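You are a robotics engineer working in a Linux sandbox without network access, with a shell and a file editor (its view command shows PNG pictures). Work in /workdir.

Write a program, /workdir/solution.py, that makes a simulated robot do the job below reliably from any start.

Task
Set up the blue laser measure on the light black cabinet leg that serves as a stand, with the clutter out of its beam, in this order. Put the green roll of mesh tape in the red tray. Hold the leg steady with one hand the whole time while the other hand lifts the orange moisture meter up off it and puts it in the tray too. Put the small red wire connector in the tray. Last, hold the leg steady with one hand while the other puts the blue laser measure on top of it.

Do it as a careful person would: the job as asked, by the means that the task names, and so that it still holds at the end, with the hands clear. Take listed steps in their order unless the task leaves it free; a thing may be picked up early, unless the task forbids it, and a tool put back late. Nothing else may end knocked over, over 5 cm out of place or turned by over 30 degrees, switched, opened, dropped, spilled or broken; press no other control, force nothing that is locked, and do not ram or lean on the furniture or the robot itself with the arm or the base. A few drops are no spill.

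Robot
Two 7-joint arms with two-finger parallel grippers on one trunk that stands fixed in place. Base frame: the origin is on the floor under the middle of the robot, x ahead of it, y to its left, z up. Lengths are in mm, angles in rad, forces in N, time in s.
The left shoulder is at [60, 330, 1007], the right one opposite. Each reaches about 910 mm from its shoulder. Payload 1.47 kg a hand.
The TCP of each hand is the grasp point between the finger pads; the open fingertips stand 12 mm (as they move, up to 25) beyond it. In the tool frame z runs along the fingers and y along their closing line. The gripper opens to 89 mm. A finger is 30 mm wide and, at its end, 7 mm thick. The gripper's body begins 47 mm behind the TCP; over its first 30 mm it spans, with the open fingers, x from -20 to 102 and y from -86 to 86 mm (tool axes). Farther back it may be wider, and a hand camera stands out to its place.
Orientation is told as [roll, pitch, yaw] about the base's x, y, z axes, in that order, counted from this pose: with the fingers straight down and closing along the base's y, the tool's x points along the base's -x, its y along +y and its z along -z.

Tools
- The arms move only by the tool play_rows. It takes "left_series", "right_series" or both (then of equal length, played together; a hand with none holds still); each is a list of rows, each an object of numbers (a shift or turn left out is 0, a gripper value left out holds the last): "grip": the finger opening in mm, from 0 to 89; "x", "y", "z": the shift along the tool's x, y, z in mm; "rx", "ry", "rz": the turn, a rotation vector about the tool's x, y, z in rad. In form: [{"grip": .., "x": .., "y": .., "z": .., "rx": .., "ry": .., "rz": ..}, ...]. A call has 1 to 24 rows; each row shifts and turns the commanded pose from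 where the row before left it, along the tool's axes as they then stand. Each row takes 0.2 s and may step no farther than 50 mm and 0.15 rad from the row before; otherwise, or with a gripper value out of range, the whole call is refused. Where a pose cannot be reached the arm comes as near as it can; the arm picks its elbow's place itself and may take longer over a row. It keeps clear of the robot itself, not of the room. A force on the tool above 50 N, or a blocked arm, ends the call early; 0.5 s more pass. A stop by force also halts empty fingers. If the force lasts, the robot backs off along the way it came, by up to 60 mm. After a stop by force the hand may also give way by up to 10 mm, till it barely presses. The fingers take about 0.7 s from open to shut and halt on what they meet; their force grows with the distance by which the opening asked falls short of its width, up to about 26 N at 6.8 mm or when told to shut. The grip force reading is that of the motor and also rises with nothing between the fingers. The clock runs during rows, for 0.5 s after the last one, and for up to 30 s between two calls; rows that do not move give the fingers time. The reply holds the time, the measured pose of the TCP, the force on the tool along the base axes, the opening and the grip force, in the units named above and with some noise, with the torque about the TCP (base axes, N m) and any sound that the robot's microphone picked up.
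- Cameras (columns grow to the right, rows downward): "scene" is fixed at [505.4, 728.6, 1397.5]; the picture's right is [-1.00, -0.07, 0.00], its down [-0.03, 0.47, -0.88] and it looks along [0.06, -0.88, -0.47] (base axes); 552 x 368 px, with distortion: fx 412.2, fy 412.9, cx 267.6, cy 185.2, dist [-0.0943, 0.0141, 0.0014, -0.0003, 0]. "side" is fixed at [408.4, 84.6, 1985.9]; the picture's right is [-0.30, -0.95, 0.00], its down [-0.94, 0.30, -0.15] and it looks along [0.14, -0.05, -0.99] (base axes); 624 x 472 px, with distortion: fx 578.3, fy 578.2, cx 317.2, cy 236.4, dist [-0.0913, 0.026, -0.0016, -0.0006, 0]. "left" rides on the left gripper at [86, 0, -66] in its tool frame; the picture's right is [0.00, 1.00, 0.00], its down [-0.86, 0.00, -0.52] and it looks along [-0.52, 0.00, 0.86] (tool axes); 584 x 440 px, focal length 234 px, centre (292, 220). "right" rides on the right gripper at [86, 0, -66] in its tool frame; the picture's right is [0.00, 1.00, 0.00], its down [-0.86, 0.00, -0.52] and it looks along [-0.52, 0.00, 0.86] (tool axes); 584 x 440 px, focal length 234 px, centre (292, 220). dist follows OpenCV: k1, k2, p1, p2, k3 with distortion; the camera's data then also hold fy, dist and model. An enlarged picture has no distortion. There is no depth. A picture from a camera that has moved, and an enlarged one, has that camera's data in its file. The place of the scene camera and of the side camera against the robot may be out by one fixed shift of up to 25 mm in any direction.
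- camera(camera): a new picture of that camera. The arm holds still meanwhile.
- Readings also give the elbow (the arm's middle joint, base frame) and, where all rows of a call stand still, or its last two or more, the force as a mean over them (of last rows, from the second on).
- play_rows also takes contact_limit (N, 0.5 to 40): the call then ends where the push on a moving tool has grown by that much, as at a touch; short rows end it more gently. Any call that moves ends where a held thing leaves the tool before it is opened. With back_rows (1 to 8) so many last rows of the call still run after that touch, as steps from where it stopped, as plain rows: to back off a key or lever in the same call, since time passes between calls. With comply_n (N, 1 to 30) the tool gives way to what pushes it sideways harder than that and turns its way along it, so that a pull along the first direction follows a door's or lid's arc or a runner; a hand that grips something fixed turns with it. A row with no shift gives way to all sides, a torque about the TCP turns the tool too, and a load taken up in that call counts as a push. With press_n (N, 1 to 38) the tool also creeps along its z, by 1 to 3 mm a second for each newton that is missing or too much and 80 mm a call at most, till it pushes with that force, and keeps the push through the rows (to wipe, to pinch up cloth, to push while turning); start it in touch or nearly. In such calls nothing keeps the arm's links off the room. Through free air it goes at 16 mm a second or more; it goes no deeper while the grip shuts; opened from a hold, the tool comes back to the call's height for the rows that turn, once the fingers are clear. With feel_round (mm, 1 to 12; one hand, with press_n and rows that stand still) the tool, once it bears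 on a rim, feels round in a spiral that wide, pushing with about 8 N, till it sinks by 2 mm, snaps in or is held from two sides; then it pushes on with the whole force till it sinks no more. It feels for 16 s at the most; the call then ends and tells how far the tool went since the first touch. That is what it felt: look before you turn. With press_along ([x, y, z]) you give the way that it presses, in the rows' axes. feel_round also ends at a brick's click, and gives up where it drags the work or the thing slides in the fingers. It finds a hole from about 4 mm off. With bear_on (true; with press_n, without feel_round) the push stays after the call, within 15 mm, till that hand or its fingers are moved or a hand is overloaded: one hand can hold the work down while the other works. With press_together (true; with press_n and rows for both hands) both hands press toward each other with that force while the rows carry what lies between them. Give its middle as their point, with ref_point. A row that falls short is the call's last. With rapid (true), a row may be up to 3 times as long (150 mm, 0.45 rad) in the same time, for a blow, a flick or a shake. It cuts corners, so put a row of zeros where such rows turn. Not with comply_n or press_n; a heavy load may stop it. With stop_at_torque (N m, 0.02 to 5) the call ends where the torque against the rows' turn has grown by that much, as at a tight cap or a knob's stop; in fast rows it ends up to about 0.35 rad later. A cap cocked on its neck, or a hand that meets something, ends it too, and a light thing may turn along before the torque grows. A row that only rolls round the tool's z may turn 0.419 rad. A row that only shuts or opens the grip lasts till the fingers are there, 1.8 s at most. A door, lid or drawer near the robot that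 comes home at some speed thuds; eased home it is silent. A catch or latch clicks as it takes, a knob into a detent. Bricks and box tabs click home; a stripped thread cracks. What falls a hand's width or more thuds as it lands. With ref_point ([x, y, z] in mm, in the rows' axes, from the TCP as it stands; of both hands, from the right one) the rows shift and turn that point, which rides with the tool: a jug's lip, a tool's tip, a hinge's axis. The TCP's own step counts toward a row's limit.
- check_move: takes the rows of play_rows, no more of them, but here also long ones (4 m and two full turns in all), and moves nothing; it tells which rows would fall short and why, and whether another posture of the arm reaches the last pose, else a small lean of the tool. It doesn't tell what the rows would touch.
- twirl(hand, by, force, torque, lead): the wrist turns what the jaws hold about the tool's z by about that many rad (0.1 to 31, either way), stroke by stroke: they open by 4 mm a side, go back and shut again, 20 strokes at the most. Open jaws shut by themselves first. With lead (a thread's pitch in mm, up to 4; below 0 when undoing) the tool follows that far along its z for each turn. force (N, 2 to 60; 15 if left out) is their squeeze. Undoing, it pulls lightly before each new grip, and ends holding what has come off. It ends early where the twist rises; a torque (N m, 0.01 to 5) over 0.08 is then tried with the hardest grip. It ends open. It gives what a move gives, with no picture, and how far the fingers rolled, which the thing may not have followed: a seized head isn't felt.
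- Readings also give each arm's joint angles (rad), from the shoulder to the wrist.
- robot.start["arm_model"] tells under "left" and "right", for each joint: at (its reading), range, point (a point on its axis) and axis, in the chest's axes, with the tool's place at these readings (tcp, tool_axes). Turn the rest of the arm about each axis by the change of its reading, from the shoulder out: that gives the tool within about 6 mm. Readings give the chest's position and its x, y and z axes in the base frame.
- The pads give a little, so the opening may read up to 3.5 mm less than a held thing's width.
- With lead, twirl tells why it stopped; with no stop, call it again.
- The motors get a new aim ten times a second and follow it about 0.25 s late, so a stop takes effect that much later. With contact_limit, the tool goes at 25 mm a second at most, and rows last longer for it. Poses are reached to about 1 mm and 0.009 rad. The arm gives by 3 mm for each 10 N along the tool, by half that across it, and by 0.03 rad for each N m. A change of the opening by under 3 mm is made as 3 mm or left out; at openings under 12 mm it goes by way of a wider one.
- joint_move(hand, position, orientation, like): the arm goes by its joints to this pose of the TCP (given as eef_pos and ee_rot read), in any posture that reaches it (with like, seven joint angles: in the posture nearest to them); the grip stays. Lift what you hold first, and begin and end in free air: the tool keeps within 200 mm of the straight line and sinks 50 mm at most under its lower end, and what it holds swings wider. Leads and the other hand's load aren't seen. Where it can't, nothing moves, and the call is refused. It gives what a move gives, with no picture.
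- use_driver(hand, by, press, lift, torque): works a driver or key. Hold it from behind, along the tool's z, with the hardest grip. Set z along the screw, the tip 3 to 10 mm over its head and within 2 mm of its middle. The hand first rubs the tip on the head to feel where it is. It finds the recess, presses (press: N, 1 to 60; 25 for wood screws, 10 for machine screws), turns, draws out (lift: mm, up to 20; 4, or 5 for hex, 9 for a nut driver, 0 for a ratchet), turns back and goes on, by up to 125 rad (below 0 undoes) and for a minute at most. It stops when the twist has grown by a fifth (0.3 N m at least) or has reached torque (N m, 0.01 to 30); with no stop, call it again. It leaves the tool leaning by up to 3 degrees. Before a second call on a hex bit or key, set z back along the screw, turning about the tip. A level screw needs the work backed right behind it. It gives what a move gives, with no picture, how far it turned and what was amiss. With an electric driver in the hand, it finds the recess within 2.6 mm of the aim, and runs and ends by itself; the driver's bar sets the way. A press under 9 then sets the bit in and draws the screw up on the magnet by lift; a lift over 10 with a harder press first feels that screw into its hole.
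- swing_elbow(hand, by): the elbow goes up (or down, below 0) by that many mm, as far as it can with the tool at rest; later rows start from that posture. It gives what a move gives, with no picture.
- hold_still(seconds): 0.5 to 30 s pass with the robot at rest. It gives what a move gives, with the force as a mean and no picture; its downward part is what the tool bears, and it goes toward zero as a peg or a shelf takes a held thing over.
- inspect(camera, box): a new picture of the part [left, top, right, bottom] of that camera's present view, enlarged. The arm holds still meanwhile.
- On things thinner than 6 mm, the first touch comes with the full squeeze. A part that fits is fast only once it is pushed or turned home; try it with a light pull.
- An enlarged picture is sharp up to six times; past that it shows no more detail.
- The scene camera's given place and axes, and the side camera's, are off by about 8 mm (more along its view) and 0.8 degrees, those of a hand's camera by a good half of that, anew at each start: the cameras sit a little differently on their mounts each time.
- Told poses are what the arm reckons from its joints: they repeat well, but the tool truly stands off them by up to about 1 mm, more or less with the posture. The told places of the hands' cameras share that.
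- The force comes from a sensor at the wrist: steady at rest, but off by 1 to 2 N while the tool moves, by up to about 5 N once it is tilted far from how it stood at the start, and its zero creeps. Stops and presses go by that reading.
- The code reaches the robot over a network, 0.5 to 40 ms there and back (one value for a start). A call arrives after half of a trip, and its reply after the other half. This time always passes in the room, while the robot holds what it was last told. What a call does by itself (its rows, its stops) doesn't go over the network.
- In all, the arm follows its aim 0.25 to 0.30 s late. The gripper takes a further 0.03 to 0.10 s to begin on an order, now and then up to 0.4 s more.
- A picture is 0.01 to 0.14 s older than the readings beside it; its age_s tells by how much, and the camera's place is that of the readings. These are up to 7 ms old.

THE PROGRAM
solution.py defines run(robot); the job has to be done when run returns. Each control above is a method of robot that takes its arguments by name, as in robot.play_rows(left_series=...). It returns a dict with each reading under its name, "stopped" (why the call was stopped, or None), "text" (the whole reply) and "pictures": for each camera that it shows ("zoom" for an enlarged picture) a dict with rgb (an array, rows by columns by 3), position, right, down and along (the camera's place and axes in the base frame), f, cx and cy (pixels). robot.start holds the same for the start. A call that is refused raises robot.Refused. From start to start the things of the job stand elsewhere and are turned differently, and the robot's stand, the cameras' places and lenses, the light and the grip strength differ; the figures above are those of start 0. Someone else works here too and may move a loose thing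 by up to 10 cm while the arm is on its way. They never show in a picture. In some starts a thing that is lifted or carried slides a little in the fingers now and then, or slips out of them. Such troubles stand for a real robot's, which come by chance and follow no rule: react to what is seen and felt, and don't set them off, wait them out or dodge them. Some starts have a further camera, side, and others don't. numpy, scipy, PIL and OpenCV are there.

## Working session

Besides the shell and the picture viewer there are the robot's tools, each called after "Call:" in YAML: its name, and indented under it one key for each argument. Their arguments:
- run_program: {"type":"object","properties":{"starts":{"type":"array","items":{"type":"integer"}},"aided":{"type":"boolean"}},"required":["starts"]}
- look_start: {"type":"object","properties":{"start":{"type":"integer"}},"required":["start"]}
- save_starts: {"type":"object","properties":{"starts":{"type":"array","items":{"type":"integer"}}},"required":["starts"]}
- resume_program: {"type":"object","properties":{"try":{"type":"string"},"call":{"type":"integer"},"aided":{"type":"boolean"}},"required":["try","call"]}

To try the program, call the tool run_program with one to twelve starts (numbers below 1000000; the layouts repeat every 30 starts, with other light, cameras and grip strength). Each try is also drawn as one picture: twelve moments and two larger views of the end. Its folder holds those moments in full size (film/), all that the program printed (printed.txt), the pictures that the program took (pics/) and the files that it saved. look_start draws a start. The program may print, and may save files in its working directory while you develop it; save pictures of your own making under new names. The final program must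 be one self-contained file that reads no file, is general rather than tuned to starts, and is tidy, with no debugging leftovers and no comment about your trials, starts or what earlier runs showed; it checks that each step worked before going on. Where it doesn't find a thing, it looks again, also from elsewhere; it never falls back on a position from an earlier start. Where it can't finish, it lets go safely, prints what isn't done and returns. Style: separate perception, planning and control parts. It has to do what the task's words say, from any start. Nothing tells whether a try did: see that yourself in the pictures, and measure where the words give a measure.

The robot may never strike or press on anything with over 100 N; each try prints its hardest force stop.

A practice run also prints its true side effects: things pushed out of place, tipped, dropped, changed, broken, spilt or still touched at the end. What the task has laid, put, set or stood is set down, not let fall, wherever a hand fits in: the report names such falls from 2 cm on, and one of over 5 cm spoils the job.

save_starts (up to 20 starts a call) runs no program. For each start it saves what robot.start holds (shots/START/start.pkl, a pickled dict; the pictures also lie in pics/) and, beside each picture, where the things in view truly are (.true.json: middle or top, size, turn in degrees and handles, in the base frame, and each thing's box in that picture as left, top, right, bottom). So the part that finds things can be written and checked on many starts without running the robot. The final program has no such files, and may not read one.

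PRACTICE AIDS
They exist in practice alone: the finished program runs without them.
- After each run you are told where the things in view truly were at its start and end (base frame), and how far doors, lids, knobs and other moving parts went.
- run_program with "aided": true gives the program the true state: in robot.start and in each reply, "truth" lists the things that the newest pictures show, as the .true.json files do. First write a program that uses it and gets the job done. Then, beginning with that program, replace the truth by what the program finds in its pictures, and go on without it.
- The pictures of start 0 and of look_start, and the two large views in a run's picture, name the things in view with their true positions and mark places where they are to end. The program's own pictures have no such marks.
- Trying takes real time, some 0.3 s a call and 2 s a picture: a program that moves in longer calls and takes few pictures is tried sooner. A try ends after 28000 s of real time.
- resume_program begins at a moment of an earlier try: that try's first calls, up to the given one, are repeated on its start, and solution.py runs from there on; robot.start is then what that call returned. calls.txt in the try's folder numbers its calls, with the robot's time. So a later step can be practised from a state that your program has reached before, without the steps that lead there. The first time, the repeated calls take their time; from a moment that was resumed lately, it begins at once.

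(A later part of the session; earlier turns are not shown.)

```bash
cd /workdir; cat src/c_arm.py; sed -n 1,330p src/d_plan.py
```

```text
# ======================================================================================
# Planning
# ======================================================================================

class Arm:
    """Kinematics of one arm; every method works on stacks of joint vectors."""

    LEAST_ELBOW_BEND = 0.66
    LONGEST_STRETCH = 648.0

    def __init__(self, model, chest):
        self.at = np.array(model["at"])
        self.low, self.high = np.array(model["range"]).T + [[0.12], [-0.12]]
        self.low[3] = self.LEAST_ELBOW_BEND
        self.points = carry(chest, np.array(model["point"]))
        self.axes = np.array(model["axis"]) @ chest[:3, :3].T
        self.axes /= length(self.axes)[:, None]
        self.cross = np.cross(np.eye(3), self.axes[:, None])
        axes = Rotation.from_matrix(np.array(model["tool_axes"]).T).as_matrix()
        self.tool_at = chest @ pose_of(model["tcp"], axes)
        self.shoulder = self.points[1]
        wrist_axis = self.axes[4]
        self.forearm_at = self.points[4] + wrist_axis * (
            (self.points[3] - self.points[4]) @ wrist_axis)

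    def links(self, joints):
        """How each link has moved from the model's readings: (n, 7, 4, 4)."""
        angles = (joints - self.at)[..., None, None]
        spins = (np.eye(3) + np.sin(angles) * self.cross
                 + (1 - np.cos(angles)) * (self.cross @ self.cross))
        moves = np.zeros(joints.shape + (4, 4))
        moves[..., :3, :3], moves[..., 3, 3] = spins, 1
        moves[..., :3, 3] = self.points - np.einsum("njab,jb->nja", spins, self.points)
        for joint in range(1, 7):
            moves[:, joint] = moves[:, joint - 1] @ moves[:, joint]
        return moves

    def pivots(self, moves):
        return np.einsum("njab,jb->nja", moves[..., :3, :3], self.points) + moves[..., :3, 3]

    def tool(self, joints):
        tools = self.links(np.atleast_2d(joints))[:, 6] @ self.tool_at
        return tools if joints.ndim == 2 else tools[0]

    def solve(self, targets, joints, rounds=25):
        """Joint vectors near the given ones that reach the targets, and which of them do."""
        joints = np.array(joints, float)
        for remaining in range(rounds, -1, -1):
            moves = self.links(joints)
            tools = moves[:, 6] @ self.tool_at
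            spin = Rotation.from_matrix(targets[:, :3, :3] @ tools[:, :3, :3].transpose(0, 2, 1))
            error = np.c_[(targets - tools)[:, :3, 3] / 400, spin.as_rotvec()]
            size = length(error)
            if not remaining or size.max() < 5e-4:
                break
            axes = np.einsum("njab,jb->nja", moves[..., :3, :3], self.axes)
            sweep = np.cross(axes, tools[:, None, :3, 3] - self.pivots(moves)) / 400
            slopes = np.concatenate([sweep, axes], axis=2)
            normal = slopes.transpose(0, 2, 1) @ slopes + np.eye(6) * 4e-4
            error *= np.minimum(1, 0.5 / (size + 1e-9))[:, None]
            step = (slopes @ np.linalg.solve(normal, error[..., None]))[..., 0]
            step /= np.maximum(1, np.abs(step).max(axis=1, keepdims=True) / 0.5)
            joints = np.clip(joints + step, np.minimum(self.low, joints),
                             np.maximum(self.high, joints))
        return joints, size < 2.5e-3

    def stretch(self, targets):
        """How far from the shoulder the forearm has to end for these tool poses."""
        wrists = targets[..., :3, 3] - 247 * targets[..., :3, 2] - self.shoulder
        along = np.sum(wrists * targets[..., :3, 2], axis=-1)
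        across = np.sqrt(np.maximum(np.sum(wrists ** 2, axis=-1) - along ** 2, 0))
        return np.hypot(along, across - 76)

    def in_range(self, targets):
        return self.stretch(targets) < self.LONGEST_STRETCH

    def reach(self, targets, lean=0.0):
        """Joint vectors for the targets with the elbow up, or leaning to a side."""
        wrists = targets[:, :3, 3] - 230 * targets[:, :3, 2] - self.shoulder
        stretch = np.clip((length(wrists) - 250) / 450, 0, 1)
        joints = np.zeros((len(targets), 7))
        joints[:, 0] = heading(wrists) * np.sign(self.axes[0, 2]) - lean * (1 - stretch)
        joints[:, 1], joints[:, 2] = -0.3 + 1.4 * stretch, lean
        joints[:, 3], joints[:, 5] = 2.3 - 1.4 * stretch, 1.1
        rest = self.tool(joints)
        facing = np.einsum("nab,na->nb", rest[:, :3, :3], targets[:, :3, 0])
        roll = heading(facing) * np.sign(self.axes[6] @ self.tool_at[:3, 2])
        joints[:, 6] = np.clip(roll, self.low[6], self.high[6])
        return self.solve(targets, joints)

    def follow(self, joints, poses):
        """The joints along a row of tool poses, or None where the arm can't follow."""
        path = []
        for pose in poses:
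            step, reached = self.solve(pose[None], joints[None], rounds=8)
            if not reached[0] or np.abs(step[0] - joints).max() > 0.7:
                return None
            joints = step[0]
            path.append(joints)

    def balls(self, joints):
        """Balls round the upper arm, the forearm and the wrist: (n, count, 4)."""
        moves = self.links(joints)
        _, _, upper, elbow, wrist, _, _ = self.pivots(moves).transpose(1, 0, 2)
        forearm = (carry(moves[:, 3], self.forearm_at[None])[:, 0] + elbow) / 2
        middles = [self.shoulder + share * (upper - self.shoulder) for share in (0.3, 0.6, 0.9)]
        middles += [elbow] + [forearm + share * (wrist - forearm) for share in np.arange(6) / 5]
        radii = np.broadcast_to([60, 60, 65, 75, 65, 62, 56, 52, 52, 55], (len(joints), 10))
        return np.concatenate([np.stack(middles, axis=1), radii[..., None]], axis=2)

    def column(self):
        return balls(self.shoulder + corners((0,), (0,), (-240, -160, -80, 0)), 72)

    def strain(self, joints):
        """A cost for postures near joint limits, a stretched elbow or a straight wrist."""
        room = np.minimum(joints - self.low, self.high - joints)
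        return (np.sum(np.maximum(0, 1 - room / 0.35) ** 2, axis=1)
                + 0.05 * np.sum(joints[:, (2, 4, 6)] ** 2, axis=1)
                + 0.3 * np.maximum(0, 1 - np.abs(joints[:, 5]) / 0.4))


# Clearances are measured up to this much; hands keep this much more from each other.
AMPLE = 25.0
BETWEEN_ARMS = 6.0
CLUTTER_HEIGHT = 10.0


class Room:
    """What is known to stand where: bench, things, flat clutter, arms' joints and openings."""

    def __init__(self, arms):
        self.arms = arms
        self.bench = None
        self.clutter = None
        self.poses = {}
        self.stances = {}

    def imagined(self, poses=(), stances=()):
        """A copy in which arms or things stand elsewhere (things also nowhere, with None)."""
        room = Room(self.arms)
        room.bench, room.clutter = self.bench, self.clutter
        room.poses = {thing: pose for thing, pose in {**self.poses, **dict(poses)}.items()
                      if pose is not None}
        room.stances = {**self.stances, **dict(stances)}
        return room

    def body(self, hand, model=hand_bulk):
        """Balls round an arm and its hand as they stand."""
        arm, (joints, gap) = self.arms[hand], self.stances[hand]
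        return np.vstack([arm.balls(joints[None])[0], placed(arm.tool(joints), model(round(gap)))])

    def over_bench(self, points, margin=0.0):
        local = carry(invert(self.bench), points)
        return np.maximum(from_span(local[..., 0], FIXTURES["bench"][0]),
                          from_span(local[..., 1], FIXTURES["bench"][1])) < -margin

    def from_fixtures(self, groups):
        """For each group of balls, its distance from the fixed parts of the workplace."""
        local = np.concatenate([carry(invert(self.bench), groups[..., :3]), groups[..., 3:]], -1)
        low, high = bounds(local)
        least = np.full(len(groups), AMPLE)
        for box in map(np.array, FIXTURES.values()):
            near = np.all((low < box[:, 1] + AMPLE) & (high > box[:, 0] - AMPLE), axis=1)
            if near.any():
                distances = (from_box(local[near], *box) - local[near, :, 3]).min(axis=1)
                least[near] = np.minimum(least[near], distances)
        return least

    def from_things(self, groups):
        """For each group of balls, its distance from the things."""
        least = np.full(groups.shape[:2], AMPLE)
        spans = list(zip(*bounds(groups.reshape(-1, 4))))
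        for thing, pose in self.poses.items():
            if from_box(pose[:3, 3], *spans) > thing.radius + AMPLE:
                continue
            near = length(groups[..., :3] - pose[:3, 3]) - groups[..., 3] < thing.radius + AMPLE
            close = groups[near]
            if len(close):
                distances = thing.distance(carry(invert(pose), close[:, :3])) - close[:, 3]
                least[near] = np.minimum(least[near], distances)
        above = groups[..., 2] - groups[..., 3] - BENCH_TOP - CLUTTER_HEIGHT
        low = above < AMPLE
        if self.clutter is not None and low.any():
            beside = self.clutter.query(groups[low][:, :2], distance_upper_bound=100)[0]
            least[low] = np.minimum(least[low], np.maximum(beside - 3 - groups[low][:, 3], above[low]))
        return least.min(axis=1)


def from_balls(groups, others, farthest=60.0):
    """For each ball of an array, its distance from the nearest of some others, up to a limit."""
    flat = groups.reshape(-1, 4)
    spans = np.full(len(flat), farthest)
    low, high = bounds(flat)
    others = others[from_box(others, *zip(low, high)) - others[:, 3] < farthest]
    if len(others):
        near = from_box(flat, *zip(*bounds(others))) - flat[:, 3] < farthest
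        gaps = (cdist(others[:, :3], flat[near, :3]) - others[:, 3:]).min(axis=0) - flat[near, 3]
        spans[near] = np.minimum(gaps, farthest)
    return spans.reshape(groups.shape[:-1])


def tight(clearance, wanted):
    """A cost that is 0 with the wanted clearance and 1 with none."""
    return np.maximum(0, 1 - clearance / wanted) ** 2


def cheapest(options):
    return min(filter(None, options), key=lambda option: option.cost, default=None)


def by_cost(options):
    return sorted(options, key=lambda option: option.cost)


class Workspace:
    """The room as one arm meets it, with the other arm standing in it."""

    def __init__(self, room, hand):
        self.room, self.hand, self.arm = room, hand, room.arms[hand]
        column = room.arms[other(hand)].column()
        self.coarse = np.vstack([column, room.body(other(hand))])
        self.fine = np.vstack([column, room.body(other(hand), hand_balls)])

    def imagined(self, poses):
        return Workspace(self.room.imagined(poses), self.hand)

    def inward(self, point):
        """The level direction from a point toward the shoulder."""
        return unit((self.arm.shoulder - point) * [1, 1, 0])

    def from_other_arm(self, groups):
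        least = from_balls(groups, self.coarse)
        close = least < AMPLE
        if close.any():
            least[close] = from_balls(groups[close], self.fine)
        return least.min(axis=1) - BETWEEN_ARMS

    def from_all(self, groups):
        return np.minimum.reduce([self.room.from_fixtures(groups), self.room.from_things(groups),
                                  self.from_other_arm(groups)])

    def load_clearance(self, thing, poses):
        return self.from_all(placed(poses, balls(thing.skin)))

    def hand_clearance(self, tools, gap):
        """How far the hand keeps from everything; the detailed model is used only where needed."""
        least = self.from_all(placed(tools, hand_bulk(round(gap))))
        doubtful = np.flatnonzero(least < 16)
        for stride in (11, 1) if len(doubtful) > 30 else (1,):
            if len(doubtful):
                least[doubtful] = self.from_all(placed(tools[doubtful], hand_balls(round(gap))[::stride]))
                doubtful = doubtful[least[doubtful] > -1]
        return least

    def arm_clearance(self, joints, gap):
        """How far the arm keeps from everything, and its hand from its own upper arm."""
        limbs = self.arm.balls(joints)
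        tip = np.concatenate([limbs[:, 8:], placed(self.arm.tool(joints), hand_bulk(round(gap)))], 1)
        spans = length(tip[:, :, None, :3] - limbs[:, None, :3, :3])
        upper = (spans - tip[:, :, None, 3] - limbs[:, None, :3, 3]).min(axis=(1, 2))
        return np.minimum.reduce([self.from_all(limbs) - 4, upper - 10,
                                  from_balls(tip, self.arm.column()).min(axis=1) - 10])

    def clearance(self, joints, gap):
        return np.minimum(self.hand_clearance(self.arm.tool(joints), gap),
                          self.arm_clearance(joints, gap))

    def postures(self, tools, gap, leans=(0.0,)):
        """For each tool pose the best joint vector and its cost, which is inf if there is none."""
        best, costs = np.zeros((len(tools), 7)), np.full(len(tools), np.inf)
        near = np.flatnonzero(self.arm.in_range(tools))
        for lean in leans if len(near) else ():
            joints, reached = self.arm.reach(tools[near], lean)
            if reached.any():
                index, joints = near[reached], joints[reached]
                clearance = self.arm_clearance(joints, gap)
                cost = self.arm.strain(joints) + tight(clearance, 20) + 0.1 * abs(lean)
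                better = (clearance > 1) & (cost < costs[index])
                best[index[better]], costs[index[better]] = joints[better], cost[better]
        return best, costs

    def sweep(self, joints, waypoints, gap):
        """Follow straight ways through the waypoints in thought; None if the arm can't.

        The result has the joints and the tool poses on the way, and the least clearance.
        """
        poses = subdivided([self.arm.tool(joints)] + waypoints, 30, 0.15)
        if not self.arm.in_range(poses[1:]).all():
            return None
        tools = subdivided([poses[0]] + waypoints, 8, 0.06)
        clearance = self.hand_clearance(tools, gap).min()
        path = self.arm.follow(joints, poses) if clearance > 0 else None
        if path is None:
            return None
        clearance = min(clearance, self.arm_clearance(path, gap).min())
        return SimpleNamespace(path=path, tools=tools, waypoints=waypoints, clearance=clearance)


# ---- Ways of an empty hand -----------------------------------------------------------

def home_joints(arm, hand):
    """The arm drawn in and turned to its own side."""
    side = turn(z=0.9 if hand == "left" else -0.9)
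    return arm.reach((shift(*arm.shoulder) @ side @ aimed((260, 0, 50), 0))[None])[0][0]


@functools.lru_cache(maxsize=None)
def transit_joints(arm):
    """Compact postures all round the shoulder, which serve as stops on a way."""
    forms = ((230, 50, 0), (300, 25, 0.15), (400, 50, 0.6), (520, 65, 0.95))
    tools = [shift(*arm.shoulder) @ turn(z=azimuth) @ aimed((radius, 0, height), 0, tilt)
             for azimuth in np.arange(-1.5, 1.6, 0.3) for radius, height, tilt in forms]
    joints, reached = arm.reach(np.array(tools))
    return joints[reached]


def plan_travel(space, start, end, gap):
    """Joint vectors that lead an empty hand from start to end through free air, or None."""
    arm = space.arm
    ends = np.array([start, end])
    tools = arm.tool(ends)
    slack = np.minimum(space.clearance(ends, gap) - 1.5, 12)

    def free(a, b):
        line = np.linspace(a, b, int(np.abs(b - a).max() / 0.035) + 2)
        places = arm.tool(line)[:, :3, 3]
        needed = np.minimum(12, (slack + 0.08 * length(places[:, None] - tools[:, :3, 3])).min(1))
        straight = np.linspace(places[0], places[-1], len(line))
        return (length(places - straight).max() < 170
                and places[:, 2].min() > min(places[0, 2], places[-1, 2]) - 35
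                and np.all(space.clearance(line, gap) > needed))

    if free(start, end):
        return [end]
    wishes = [(blend(*tools, share), (0, 60), (0, 60), (0.25, 0.5, 0.75)) for share in (0.25, 0.5, 0.75)]
    wishes += [(tools[k], (0, 80, 180), (-30, 0, 50, 110), (k, 0.25 + 0.5 * k)) for k in (0, 1)]
    wishes += [(tools[k] @ shift(z=-way), (0,), (0,), (k,)) for k in (0, 1) for way in (60, 130)]
    goals, seeds = map(np.array, zip(*[
        (shift(*(way * space.inward(tool[:3, 3]) + rise * UP)) @ tool, start + share * (end - start))
        for tool, *spans in wishes for way, rise, share in itertools.product(*spans)]))
    solved, reached = arm.solve(goals, seeds)
    stops = np.vstack([transit_joints(arm), solved[reached]])
    stops = np.vstack([ends, stops[space.clearance(stops, gap) > 12]])
    spans = length((stops[:, None] - stops) * [1, 1, 0.7, 0.7, 0.4, 0.5, 0.2]) ** 1.3 + 0.4
    checked = set()
    for _ in range(600):
        total, before = dijkstra(spans, indices=1, return_predecessors=True)
        if not np.isfinite(total[0]):
            break
        route = [0]
        while route[-1] != 1:
            route.append(before[route[-1]])
        for a, b in zip(route, route[1:]):
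            if (a, b) not in checked and not free(stops[a], stops[b]):
                spans[a, b] = spans[b, a] = 0
                break
            checked.add((a, b))
        else:
            return list(stops[route[1:]])
    return None


def plan_way_out(space, joints, gap, distance):
    """The roomiest way of an empty hand back out of where it is."""
    tool = space.arm.tool(joints)
    back = -tool[:3, 2]
    level = unit((back if abs(back[2]) < 0.99 else -tool[:3, 0]) * [1, 1, 0])
    ways = [[distance * back], [30 * UP, 30 * UP + (distance - 30) * back],
            [0.5 * distance * back, 0.5 * distance * (back + level)],
            [45 * UP, 45 * UP + (distance - 45) * level],
            [distance * (0.95 * level + 0.3 * UP)], [distance * level], [0.6 * distance * back]]
    found = []
    for rank, way in enumerate(ways):
        result = space.sweep(joints, [shift(*step) @ tool for step in way], gap)
        if result is not None and result.clearance > 0.5:
            end = space.clearance(result.path[-1:], gap)[0]
            result.cost = 0.05 * rank + 0.5 * tight(result.clearance, 6) + tight(end, 15)
            found.append(result)
            if cheapest(found).cost < 0.05 * (rank + 3):
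                break
    return cheapest(found)


def plan_way_in(space, joints, gap, distance):
    """A way out, taken in reverse, whose outer end the arm can get to from where it stands."""
    way = plan_way_out(space, joints, gap, distance)
    start = space.room.stances[space.hand][0]
    return way if way and plan_travel(space, start, way.path[-1], gap) else None


def plan_views(space, point):
    """Joint vectors from which the hand's camera has a point in clear view, best first."""
    radial = heading(point - space.arm.shoulder)
    sight = HAND_CAMERA[:3, :3] @ [0, -0.12, 1.0]
    sides, tilts, distances = corners(np.radians([0, -30, 30, -60, 60, -90, 90]),
                                      np.radians([20, 35, 50, 65]), (230, 300, 380)).T
    tools = np.array([aimed(point, radial + side, tilt) @ shift(*-(HAND_CAMERA[:3, 3] + far * sight))
                      for side, tilt, far in zip(sides, tilts, distances)])
    joints, strain = space.postures(tools, OPEN)
    costs = strain + 0.1 * np.abs(sides) + (tilts - 0.5) ** 2 + distances / 300
    usable = np.isfinite(strain) & (space.hand_clearance(tools, OPEN) > 15)
    return by_cost(SimpleNamespace(joints=joints[k], azimuth=radial + sides[k], cost=costs[k])
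                   for k in np.flatnonzero(usable))


# ---- Grasps --------------------------------------------------------------------------

def pad_points(gap):
    return corners(np.linspace(-13.5, 13.5, 10), (0,), fingertip(gap) - 2 - np.arange(1.5, 39, 3))


def pinch(tilt, depth, width):
    """The tool pose whose pads reach this deep below the origin, centred on it.

    Also gives how far the sunk part of the pads spreads to either side.
    """
    pad = carry(aimed((0, 0, 0), 0, tilt), pad_points(width))
    level = pad[:, 2].min() - 1.5 + depth
    sunk = pad[pad[:, 2] < level, 0]
    middle, spread = (sunk.max() + sunk.min()) / 2, np.ptp(sunk) / 2 + 1.5
    return aimed((-middle, 0, -level), 0, tilt), spread


def grasp_of(kind, tool, held, width, cost):
    """Grasps of one kind hold a thing alike; held is its pose in the tool frame."""
    return SimpleNamespace(kind=kind, tool=tool, held=held, width=round(width), cost=cost)


def device_grasps(thing, pose):
    """Pinches across a device, from above or slanting along it; a skew one turns it square."""
    attitude = resting_attitude(thing, pose)
    _, width, height = np.abs(attitude[:3, :3] @ thing.size)
    for end, tilt, back, deep in itertools.product(
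            (0, np.pi), np.radians([0, 12, 24, 34, 43, 52, 60]), (-22, 0, 14, 28, 40, 50), (0, 1)):
        seat = invert(attitude) @ turn(z=end) @ shift(-back, 0, height / 2)
        grip, _ = pinch(tilt, 24 if deep else 17 + 3 * (tilt > 0.5), width)
        pad = carry(seat @ grip, pad_points(width))
        touching = np.all(np.abs(pad) < thing.size / 2 - 3, axis=1)
        if touching.sum() >= 20:
            cost = 0.3 * tilt ** 2 + (pad[touching, 0].mean() / 55) ** 2 + 18 / touching.sum()
            for skew in (0, -0.25, 0.25) if back > 20 else (0,):
                yield grasp_of((end, tilt, back, deep), pose @ seat @ turn(z=skew) @ grip,
                               invert(seat @ grip), width, cost + 5 * abs(skew))


def tape_grasps(thing, pose):
    """Pinches of the roll's wall, with one finger in the hole."""
    inner, outer = TAPE_RADII
    for side, tilt, depth in itertools.product(
```

```bash
cd /workdir; sed -n 330,750p src/d_plan.py
```

```text
    for side, tilt, depth in itertools.product(
            (-1, 1), np.radians([0, 12, 24, 32, 40, 52]), (22, 30, 38)):
        grip, spread = pinch(tilt, depth, 45)
        if spread < 25:
            wall = np.sqrt(inner ** 2 - spread ** 2)
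            grip = shift(0, side * (outer + wall) / 2, thing.size[2] / 2) @ grip
            for azimuth in np.radians(np.arange(0, 360, 15)):
                yield grasp_of((side, tilt, depth), pose @ turn(z=azimuth) @ grip, invert(grip),
                               outer - wall, 2.5 * tilt ** 2 + 15 / depth)


def connector_grasps(thing, pose):
    """Pinches across the connector, upright or lying."""
    lying = abs(pose[2, 2]) < 0.7
    azimuths = (heading(pose[:, 2]) + np.radians([-20, 0, 20, 160, 180, 200]) if lying
                else np.radians(np.arange(0, 360, 20)))
    top = thing.size[0 if lying else 2] / 2
    for tilt, spare in itertools.product(np.radians([0, 15, 30, 42, 52]), (5.5, 9)):
        grip = shift(z=top) @ pinch(tilt, 2 * top - spare, 15)[0]
        for azimuth in azimuths:
            tool = shift(*pose[:3, 3]) @ turn(z=azimuth) @ grip
            cost = tilt ** 2 + 8 / (2 * top - spare) + lying * abs(tool[:3, 1] @ pose[:3, 2])
            yield grasp_of((tilt, spare, lying * azimuth), tool,
                           invert(tool) @ pose if lying else invert(grip), 15, cost)


GRASPS = {TAPE: tape_grasps, METER: device_grasps, LASER: device_grasps,
          CONNECTOR: connector_grasps}


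def plan_grasps(space, thing):
    """Grasps of a thing where it lies that the hand can take, cheapest first."""
    grasps = list(GRASPS[thing](thing, space.room.poses[thing]))
    tools, widths = np.array([g.tool for g in grasps]), np.array([g.width for g in grasps])
    near = space.arm.in_range(tools)
    openings, fits = np.zeros(len(tools)), np.full(len(tools), np.inf)
    around = space.imagined({thing: None})
    for width in np.unique(widths[near]):
        index = np.flatnonzero(near & (widths == width))
        shut = around.hand_clearance(tools[index], width)
        for spare in (28, 20, 12):
            clearance = space.hand_clearance(tools[index], width + spare)
            fit = np.where((clearance > 2) & (shut > 1.5), tight(clearance, 7) + 4 / spare, np.inf)
            better = fit < fits[index]
            openings[index[better]], fits[index[better]] = width + spare, fit[better]
    index = np.flatnonzero(np.isfinite(fits))
    joints, strain = space.postures(tools[index], OPEN, leans=(0.0, -0.7, 0.7))
    for n, k in enumerate(index):
        grasps[k].hand, grasps[k].joints, grasps[k].opening = space.hand, joints[n], openings[k]
        grasps[k].cost += fits[k] + strain[n]
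    return by_cost(grasps[k] for k in index[np.isfinite(strain)])


LEG_WIDTH = 37.0
LEG_OPENING = 78.0


def plan_holds(space):
    """Grasps of the leg's column from the side, near the fingertips; a few for each azimuth."""
    x, y, _ = space.room.poses[LEG][:3, 3]
    azimuths, slopes, heights = corners(np.radians(np.arange(0, 360, 8)),
                                        np.radians([11, 15, 19, 22, 25, 28, 32]), (30, 36, 42, 48)).T
    tools = np.array([aimed((x, y, BENCH_TOP + height), azimuth, np.pi / 2 - slope) @ shift(z=-13)
                      for azimuth, slope, height in zip(azimuths, slopes, heights)])
    index = np.flatnonzero(space.arm.in_range(tools))
    if not len(index):
        return []
    clearance = np.minimum(space.hand_clearance(tools[index], LEG_OPENING),
                           space.hand_clearance(tools[index], LEG_WIDTH + 16))
    index, clearance = index[clearance > 3], clearance[clearance > 3]
    joints, strain = space.postures(tools[index], LEG_WIDTH, leans=(0.0, -0.6, 0.6, -1.2, 1.2))
    costs = strain + tight(clearance, 8) + 4 * slopes[index] ** 2 + (heights[index] - 30) / 80
    holds = by_cost(SimpleNamespace(hand=space.hand, tool=tools[k], joints=joints[n], cost=costs[n],
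                                    width=LEG_WIDTH, opening=LEG_OPENING, azimuth=azimuths[k])
                    for n, k in enumerate(index) if np.isfinite(costs[n]))
    return thinned(holds, lambda hold: hold.azimuth, 3)


def thinned(options, key, count):
    """The first few options for each value of a key."""
    seen = Counter()
    return [option for option in options
            if seen.update([key(option)]) or seen[key(option)] <= count]


# ---- Places to set things down: stacks of poses, and their costs ---------------------

def spun(poses, costs, degrees):
    """Each pose turned all round about its own upright."""
    turned = [pose_of(pose[:3, 3], (turn(z=yaw) @ pose)[:3, :3])
              for pose in poses for yaw in np.radians(np.arange(0, 360, degrees))]
    return np.array(turned).reshape(-1, 4, 4), np.repeat(costs, 360 // degrees)


def tray_targets(room, thing, attitude, ends=(-1, 1)):
    """Poses on the tray's free floor; the tape goes to an end, to leave room for the rest."""
    tray = room.poses[TRAY]
    yaws = (0,) if thing.round else np.radians([0, 82, 90, 98, 180, 262, 270, 278, 45, 135, 225, 315])
    if thing is TAPE:
        places = corners(np.outer(ends, (41, 45)).ravel(), (0, -5, 5), (0,))
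    else:
        places = corners(np.arange(-108, 109, 3 if thing is METER else 6), np.arange(-66, 67, 6), (0,))
    poses = np.array([tray @ turn(z=yaw) @ attitude for yaw in yaws] * len(places))
    poses[:, :3, 3] = np.repeat(carry(tray, places), len(yaws), axis=0)
    poses[:, 2, 3] = thing.standing(0, 0, TRAY_FLOOR, 0, attitude)[2, 3]
    skins = placed(shift(z=12) @ poses, balls(thing.skin))
    inside = from_box(carry(invert(tray), skins[..., :3]), *TRAY_INSIDE).max(axis=1) < -2.5
    poses, skins = poses[inside], skins[inside]
    clearance = room.imagined({thing: None}).from_things(skins)
    costs = tight(clearance, 10 if thing is not CONNECTOR else AMPLE)
    if thing is TAPE:
        costs += (45 - np.abs(carry(invert(tray), poses[:, :3, 3])[:, 0])) / 8
    index = np.flatnonzero(clearance > 2.5)
    index = index[np.argsort(costs[index], kind="stable")]
    if thing is CONNECTOR:
        index = thinned(index, lambda k: tuple(np.round(poses[k, :2, 3] / 25)), 1)[:24]
    poses, costs = poses[index[:160]], costs[index[:160]]
    return spun(poses, costs, 20) if thing.round else (poses, costs)


def leg_targets(room, thing, attitude):
    """Poses on top of the leg, which suit an upright thing only."""
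    x, y, _ = room.poses[LEG][:3, 3]
    return spun([thing.standing(x, y, LEG_TOP)] * int(attitude[2, 2] > 0.9), [0.0], 10)


def bench_targets(space, thing):
    """Poses on the free bench; the more easy grasps the hand has there, the cheaper."""
    room = space.room
    pose = room.poses[thing]
    level = thing.standing(0, 0, BENCH_TOP, 0, resting_attitude(thing, pose))[2, 3]
    offsets = corners(*[np.arange(-420, 421, 15 if thing is TAPE else 30)] * 2, (0,))
    places = (pose[:3, 3] + offsets @ room.bench[:3, :3].T) * [1, 1, 0] + level * UP
    places = places[room.over_bench(places, 0.8 * thing.radius)
                    & (length(places - space.arm.shoulder) < 920)]
    if not len(places):
        return np.zeros((0, 4, 4)), np.zeros(0)
    poses = np.array([pose_of(place, pose[:3, :3]) for place in places])
    poses, _ = spun(poses, places[:, 0], 360 if thing.round else 20)
    grasps = [g for g in GRASPS[thing](thing, pose) if g.cost < 3.5]
    grasps = grasps[::len(grasps) // 150 + 1]
    stretch = space.arm.stretch(poses[:, None] @ invert(pose) @ np.array([g.tool for g in grasps]))
    ease = np.exp(-np.array([g.cost for g in grasps]) - np.maximum(abs(stretch - 500) / 45 - 2, 0))
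    ease = np.mean(ease * (stretch < Arm.LONGEST_STRETCH - 8), axis=1)
    clearance = room.imagined({thing: None}).from_things(placed(poses, balls(thing.skin[::2], 35)))
    costs = (-np.log(ease + 1e-9) + 1.5 * tight(clearance + 35, 60)
             + length((poses - pose)[:, :3, 3]) / 170)
    index = np.flatnonzero((ease > 0) & (clearance + 35 > 6))
    return poses[index], costs[index] - costs[index].min(initial=10)


def pitched(poses, tools, angle):
    """Poses turned about the tools' closing lines, by an angle that makes the tools steeper."""
    spins = Rotation.from_rotvec(tools[:, :3, 1] * -angle).as_matrix()
    result = poses.copy()
    result[:, :3, :3] = spins @ poses[:, :3, :3]
    return result


def plan_releases(space, thing, held, width, targets, now):
    """Tool poses that put a held thing on one of the targets, cheapest first.

    Where the hand doesn't fit in all the way, it lets go a few mm short, or with one end of
    the thing down first.
    """
    poses, costs = targets
    index = np.argsort(costs, kind="stable")
    releases = []
    for short, pitch in ((0, 0), (5, 0), (0, 0.1), (10, 0), (0, 0.18), (15, 0), (0, 0.25)):
        if not len(index) or len(releases) > 8:
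            break
        if pitch and (thing is TAPE or poses[0, 2, 3] > LEG_TOP):
            continue
        ends = pitched(poses[index], poses[index] @ invert(held), pitch)
        feet = [carry(stack, thing.skin)[..., 2].min(axis=1) for stack in (poses[index], ends)]
        falls = feet[0] - feet[1] + short
        ends[:, 2, 3] += falls
        tools = ends @ invert(held)
        kept = np.flatnonzero(space.arm.in_range(tools))[:450]
        clearance = space.hand_clearance(tools[kept], width + 8)
        kept, clearance = kept[clearance > 1.5], clearance[clearance > 1.5]
        cost = (costs[index[kept]] + falls[kept] / 6 + 1.5 * tight(clearance, 8)
                + 0.1 * apart(tools[kept], now)[1])
        order = np.argsort(cost)[:100]
        _, strain = space.postures(tools[kept[order]], width)
        releases += [SimpleNamespace(tool=tools[kept[k]], target=poses[index[kept[k]]],
                                     short=short, cost=cost[k] + strain[n])
                     for n, k in enumerate(order) if np.isfinite(strain[n])]
        index = np.delete(index, kept)
    return by_cost(releases)


# ---- Moving a thing ------------------------------------------------------------------

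def plan_lift(space, joints, thing, held, width):
    """The way of a grasped thing up off its place.

    It goes inward too where the arm is stretched, it tips up where the arm has no room
    above, and it first slides out where something hangs over the thing.
    """
    tool = space.arm.tool(joints)
    inward, front = space.inward(tool[:3, 3]), -space.room.bench[:3, 1]
    ways = [[12 * UP], [12 * UP + 12 * inward], [2 * UP + 2 * inward, 10 * UP + 30 * inward]]
    ways += [[1.5 * UP, 1.5 * UP + way * front, 12 * UP + (way + 4) * front] for way in (14, 28, 42)]
    for way, pitch in [(way, 0) for way in ways] + [(way, -0.07) for way in ways[:2]]:
        start = pitched((tool @ held)[None], tool[None], pitch)[0] @ invert(held)
        result = space.sweep(joints, [shift(*step) @ start for step in way], width)
        if result is not None and result.clearance > 0:
            load = space.load_clearance(thing, result.tools @ held)
            above = placed(shift(z=25) @ result.tools[-1:] @ held, balls(thing.skin))
            if (load.min() > min(load[0], 0) - 2 and load[-1] > min(load[0] + 2, 5)
                    and space.room.from_fixtures(above)[0] > 8):
                return result
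    return None


def plan_carry(space, joints, thing, held, width, release):
    """A low way of a held thing to a point over its target, and from there down."""
    tool = space.arm.tool(joints)
    foot = carry(tool @ held, thing.skin)[:, 2].min()
    goal_foot = carry(release.tool @ held, thing.skin)[:, 2].min()
    drops = np.arange(14, 110, 4.0)
    clear = space.load_clearance(thing, np.array([shift(z=z) for z in drops]) @ release.tool @ held)
    needed = np.clip(clear[:12].max() - 1.5, 2, 8)
    lowest = goal_foot + drops[np.argmax(clear > 1.3 * needed)]
    levels = np.unique(np.maximum(BENCH_TOP + np.array([22, 74, 86, 114, 145]) + 8 * (thing is TAPE), lowest))
    overs = np.array([shift(z=level - goal_foot) @ release.tool for level in levels])
    levels = levels[np.isfinite(space.postures(overs, width)[1])]
    inward = space.inward((tool[:3, 3] + release.tool[:3, 3]) / 2)
    first = space.load_clearance(thing, (tool @ held)[None])[0]
    found = []
    for level, drawn, aside, late in itertools.product(levels, (0, 40), (0, 90, -90), (0, 1)):
        start = shift(*(max(level - foot, 0) * UP + drawn * inward)) @ tool
        over = shift(z=level - goal_foot) @ release.tool
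        halfway = shift(*(aside * inward)) @ blend(start, over, 0.5)
        halfway[2, 3] = max(start[2, 3], over[2, 3]) if late else halfway[2, 3]
        waypoints = [start, halfway, over]
        load = space.load_clearance(thing, subdivided([tool] + waypoints, 15, 0.15) @ held)
        if (load.min() < min(needed, first - 1.5)
                or not space.room.over_bench((halfway @ held)[None, :3, 3], 20)[0]):
            continue
        result = space.sweep(joints, waypoints + [release.tool], width)
        if result is None or result.clearance < 0.5:
            continue
        over_steps = len(subdivided([tool] + waypoints, 8, 0.06))
        passing = space.hand_clearance(result.tools[3:over_steps], width).min()
        result.cost = (tight(passing, 12) + 0.5 * tight(result.clearance, 6)
                       + 0.3 * tight(load.min(), 12) + (abs(aside) + drawn + level - BENCH_TOP) / 400
                       + 0.3 * space.arm.strain(result.path).max())
        found.append(result)
        if passing > 8 or len(found) == 4:
            break
    return cheapest(found)


def plan_delivery(space, joints, thing, held, width, targets, tries=6):
    """How to bring a held thing onto a target and get the hand out again; None if there's no way."""
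    tried = []
    for release in plan_releases(space, thing, held, width, targets, space.arm.tool(joints)):
        if any(np.all(np.less(apart(release.tool, tool), (25, 0.3))) for tool in tried):
            continue
        if len(tried) == tries:
            break
        tried.append(release.tool)
        release.carry = plan_carry(space, joints, thing, held, width, release)
        if release.carry is None:
            continue
        after = space.imagined({thing: release.target})
        for spare in (22, 14, 8):
            release.opening = width + spare
            release.way_out = plan_way_out(after, release.carry.path[-1], release.opening, 70)
            if release.way_out is not None and (spare == 8 or release.way_out.clearance > 2.5):
                release.cost += release.carry.cost + release.way_out.cost
                return release
    return None


def plan_options(space, thing, targets, enough):
    """Grasps from which a target can be reached, each with its releases, cheapest first."""
    bare = space.imagined({thing: None})
    options, known = [], {}
    for grasp in thinned(plan_grasps(space, thing), lambda grasp: grasp.kind, 3)[:110]:
        if sum(option.cost < grasp.cost + 1.2 for option in options) >= enough:
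            break
        if grasp.kind not in known:
            known[grasp.kind] = plan_releases(bare, thing, grasp.held, grasp.width, targets,
                                              grasp.tool)
        releases = known[grasp.kind]
        if releases:
            options.append(SimpleNamespace(grasp=grasp, releases=releases,
                                           cost=grasp.cost + releases[0].cost))
    return by_cost(options)


def plan_move(space, thing, grasp, targets):
    """The whole way of a thing in this grasp: in, up, over, down and out; None if there's none."""
    bare = space.imagined({thing: None})
    way_in = plan_way_in(space, grasp.joints, grasp.opening, 90)
    lift = way_in and plan_lift(bare, grasp.joints, thing, grasp.held, grasp.width)
    delivery = lift and plan_delivery(bare, lift.path[-1], thing, grasp.held, grasp.width,
                                      targets, tries=3)
    return delivery and SimpleNamespace(grasp=grasp, way_in=way_in, lift=lift, delivery=delivery,
                                        hold=None, target=delivery.target,
                                        cost=grasp.cost + way_in.cost + delivery.cost)


def first_few(plans, count, tries):
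    """The cheapest of the first plans that work out."""
    return cheapest(itertools.islice(filter(None, itertools.islice(plans, tries)), count))


def plan_alone(space, thing, targets):
    """A move of a thing to a target by one hand, the other arm staying as it is."""
    return first_few((plan_move(space, thing, option.grasp, targets)
                      for option in plan_options(space, thing, targets, 14)), 2, 14)


def pair_up(space, thing, options, holds):
    """Pairs of a grasp and a hold of the leg that leave each other room, cheapest first."""
    cases = [(option.grasp, release) for option in options for release in option.releases[:30]]
    costs = np.array([grasp.cost + release.cost for grasp, release in cases])

    def taken_up(grasp, release, model):
        return np.vstack([placed(grasp.tool, model(round(grasp.opening))),
                          placed(release.tool, model(round(grasp.width + 14))),
                          placed(release.target, balls(thing.skin[::3]))])

    coarse = np.array([taken_up(grasp, release, hand_bulk) for grasp, release in cases])
    pairs = []
    for hold in holds:
        beside = Workspace(space.room.imagined(stances={hold.hand: (hold.joints, hold.width)}),
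                           space.hand)
        hopes = from_balls(coarse, beside.coarse).min(axis=1) + 8 - BETWEEN_ARMS
        index = np.argsort(costs + 2.5 * tight(hopes, 30))[:40]
        index = index[hopes[index] > -8]
        if len(index):
            spare = beside.from_other_arm(np.array([taken_up(*cases[k], hand_balls) for k in index]))
            pairs += [SimpleNamespace(grasp=cases[k][0], hold=hold, space=beside, spare=gap,
                                      cost=costs[k] + hold.cost + 2.5 * tight(gap, 30))
                      for k, gap in zip(index, spare) if gap > 3]
    pairs = thinned(by_cost(pairs), lambda pair: (pair.grasp.kind, pair.hold.azimuth), 1)
    return thinned(thinned(pairs, lambda pair: pair.grasp.kind, 2), lambda pair: pair.hold.azimuth, 5)


def plan_steadied(space, thing, targets):
    """A move of a thing by one hand, together with a hold of the leg by the other."""
    holder = Workspace(space.room, other(space.hand))

    def worked_out(pair):
        hold = pair.hold
        hold.way_in = plan_way_in(holder, hold.joints, hold.opening, 90)
        if hold.way_in is None or hold.way_in.clearance < 2:
            return None
        plan = plan_move(pair.space, thing, pair.grasp, targets)
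        if plan:
            plan.hold = hold
            plan.spare = pair.spare  #DEV
            plan.cost += hold.cost + hold.way_in.cost + 2.5 * tight(pair.spare, 30)
        return plan

    options = plan_options(space, thing, targets, 40)
    holds = options and plan_holds(holder)
    return first_few(map(worked_out, pair_up(space, thing, options, holds)), 2, 16) if holds else None


def plan_drag(space, thing, targets):
    """A slide of a thing over the bench, under the shut fingertips; None if there's none."""
    pose = space.room.poses[thing]
    poses, costs = targets
    distances, angles = apart(poses, pose)
    index = np.flatnonzero((angles < 0.01) & (distances > 10) & (distances < 300))
    if thing.bare is None or pose[2, 2] < 0.98 or pose[2, 3] > LEG_TOP or not len(index):
        return None
    tools, effort = [], []
    for point, tilt, side in itertools.product(
            carry(pose, thing.bare), np.radians([25, 38, 48, 56, 62, 67]), np.radians([0, -15, 15])):
        tools.append(aimed(point, heading(point - space.arm.shoulder) + side, tilt)
                     @ shift(15, 0, 1 - fingertip(0)))
        effort.append(0.3 * tilt ** 2 + abs(side) + length((point - space.arm.shoulder)[:2]) / 300)
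    tools = shift(z=8) @ np.array(tools)
    joints, strain = space.postures(tools, 0)
    effort = np.where(space.hand_clearance(tools, 0) > 6, effort + strain, np.inf)
    bare = space.imagined({thing: None})
    for k in np.argsort(effort)[:6]:
        way_in = np.isfinite(effort[k]) and plan_way_in(space, joints[k], 0, 60)
        for n in index[np.argsort(costs[index])][:25] if way_in else ():
            slide = shift(*(poses[n] - pose)[:2, 3])
            passing = bare.room.from_things(
                placed(subdivided([pose, slide @ pose], 8, 1), balls(thing.skin)))
            if passing.min() < min(passing[0] - 1, 12 if thing is not TAPE else 6):
                continue
            way = bare.sweep(joints[k], [shift(z=-8) @ slide @ tools[k]], 0)
            way_out = way and way.clearance > 3 and plan_way_out(bare, way.path[-1], 0, 60)
            if way_out:
                touch = SimpleNamespace(hand=space.hand, tool=tools[k], opening=0)
                return SimpleNamespace(touch=touch, way_in=way_in, slide=slide, way_out=way_out,
                                       target=slide @ pose, cost=costs[n] + strain[k] + 1)
    return None


def plan_relocation(room, thing, hands, plan_step):
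    """A drag or a move on the bench after which plan_step(room) succeeds best.

    If none does that, the one that leaves the thing handiest.
    """
    plans = []
    for worker in HANDS:
        targets = bench_targets(Workspace(room, worker), thing)
        for hand, planner in itertools.product(hands, (plan_drag, plan_alone)):
            plan = planner(Workspace(room, hand), thing, targets) if len(targets[0]) else None
            if plan:
                then = plan_step(room.imagined({thing: plan.target}))
                plan.then = then  #DEV
                plan.cost += (then.cost if then else 20) + (planner is plan_alone)
                plan.targets = targets
                plans.append(plan)
    return cheapest(plans)
```

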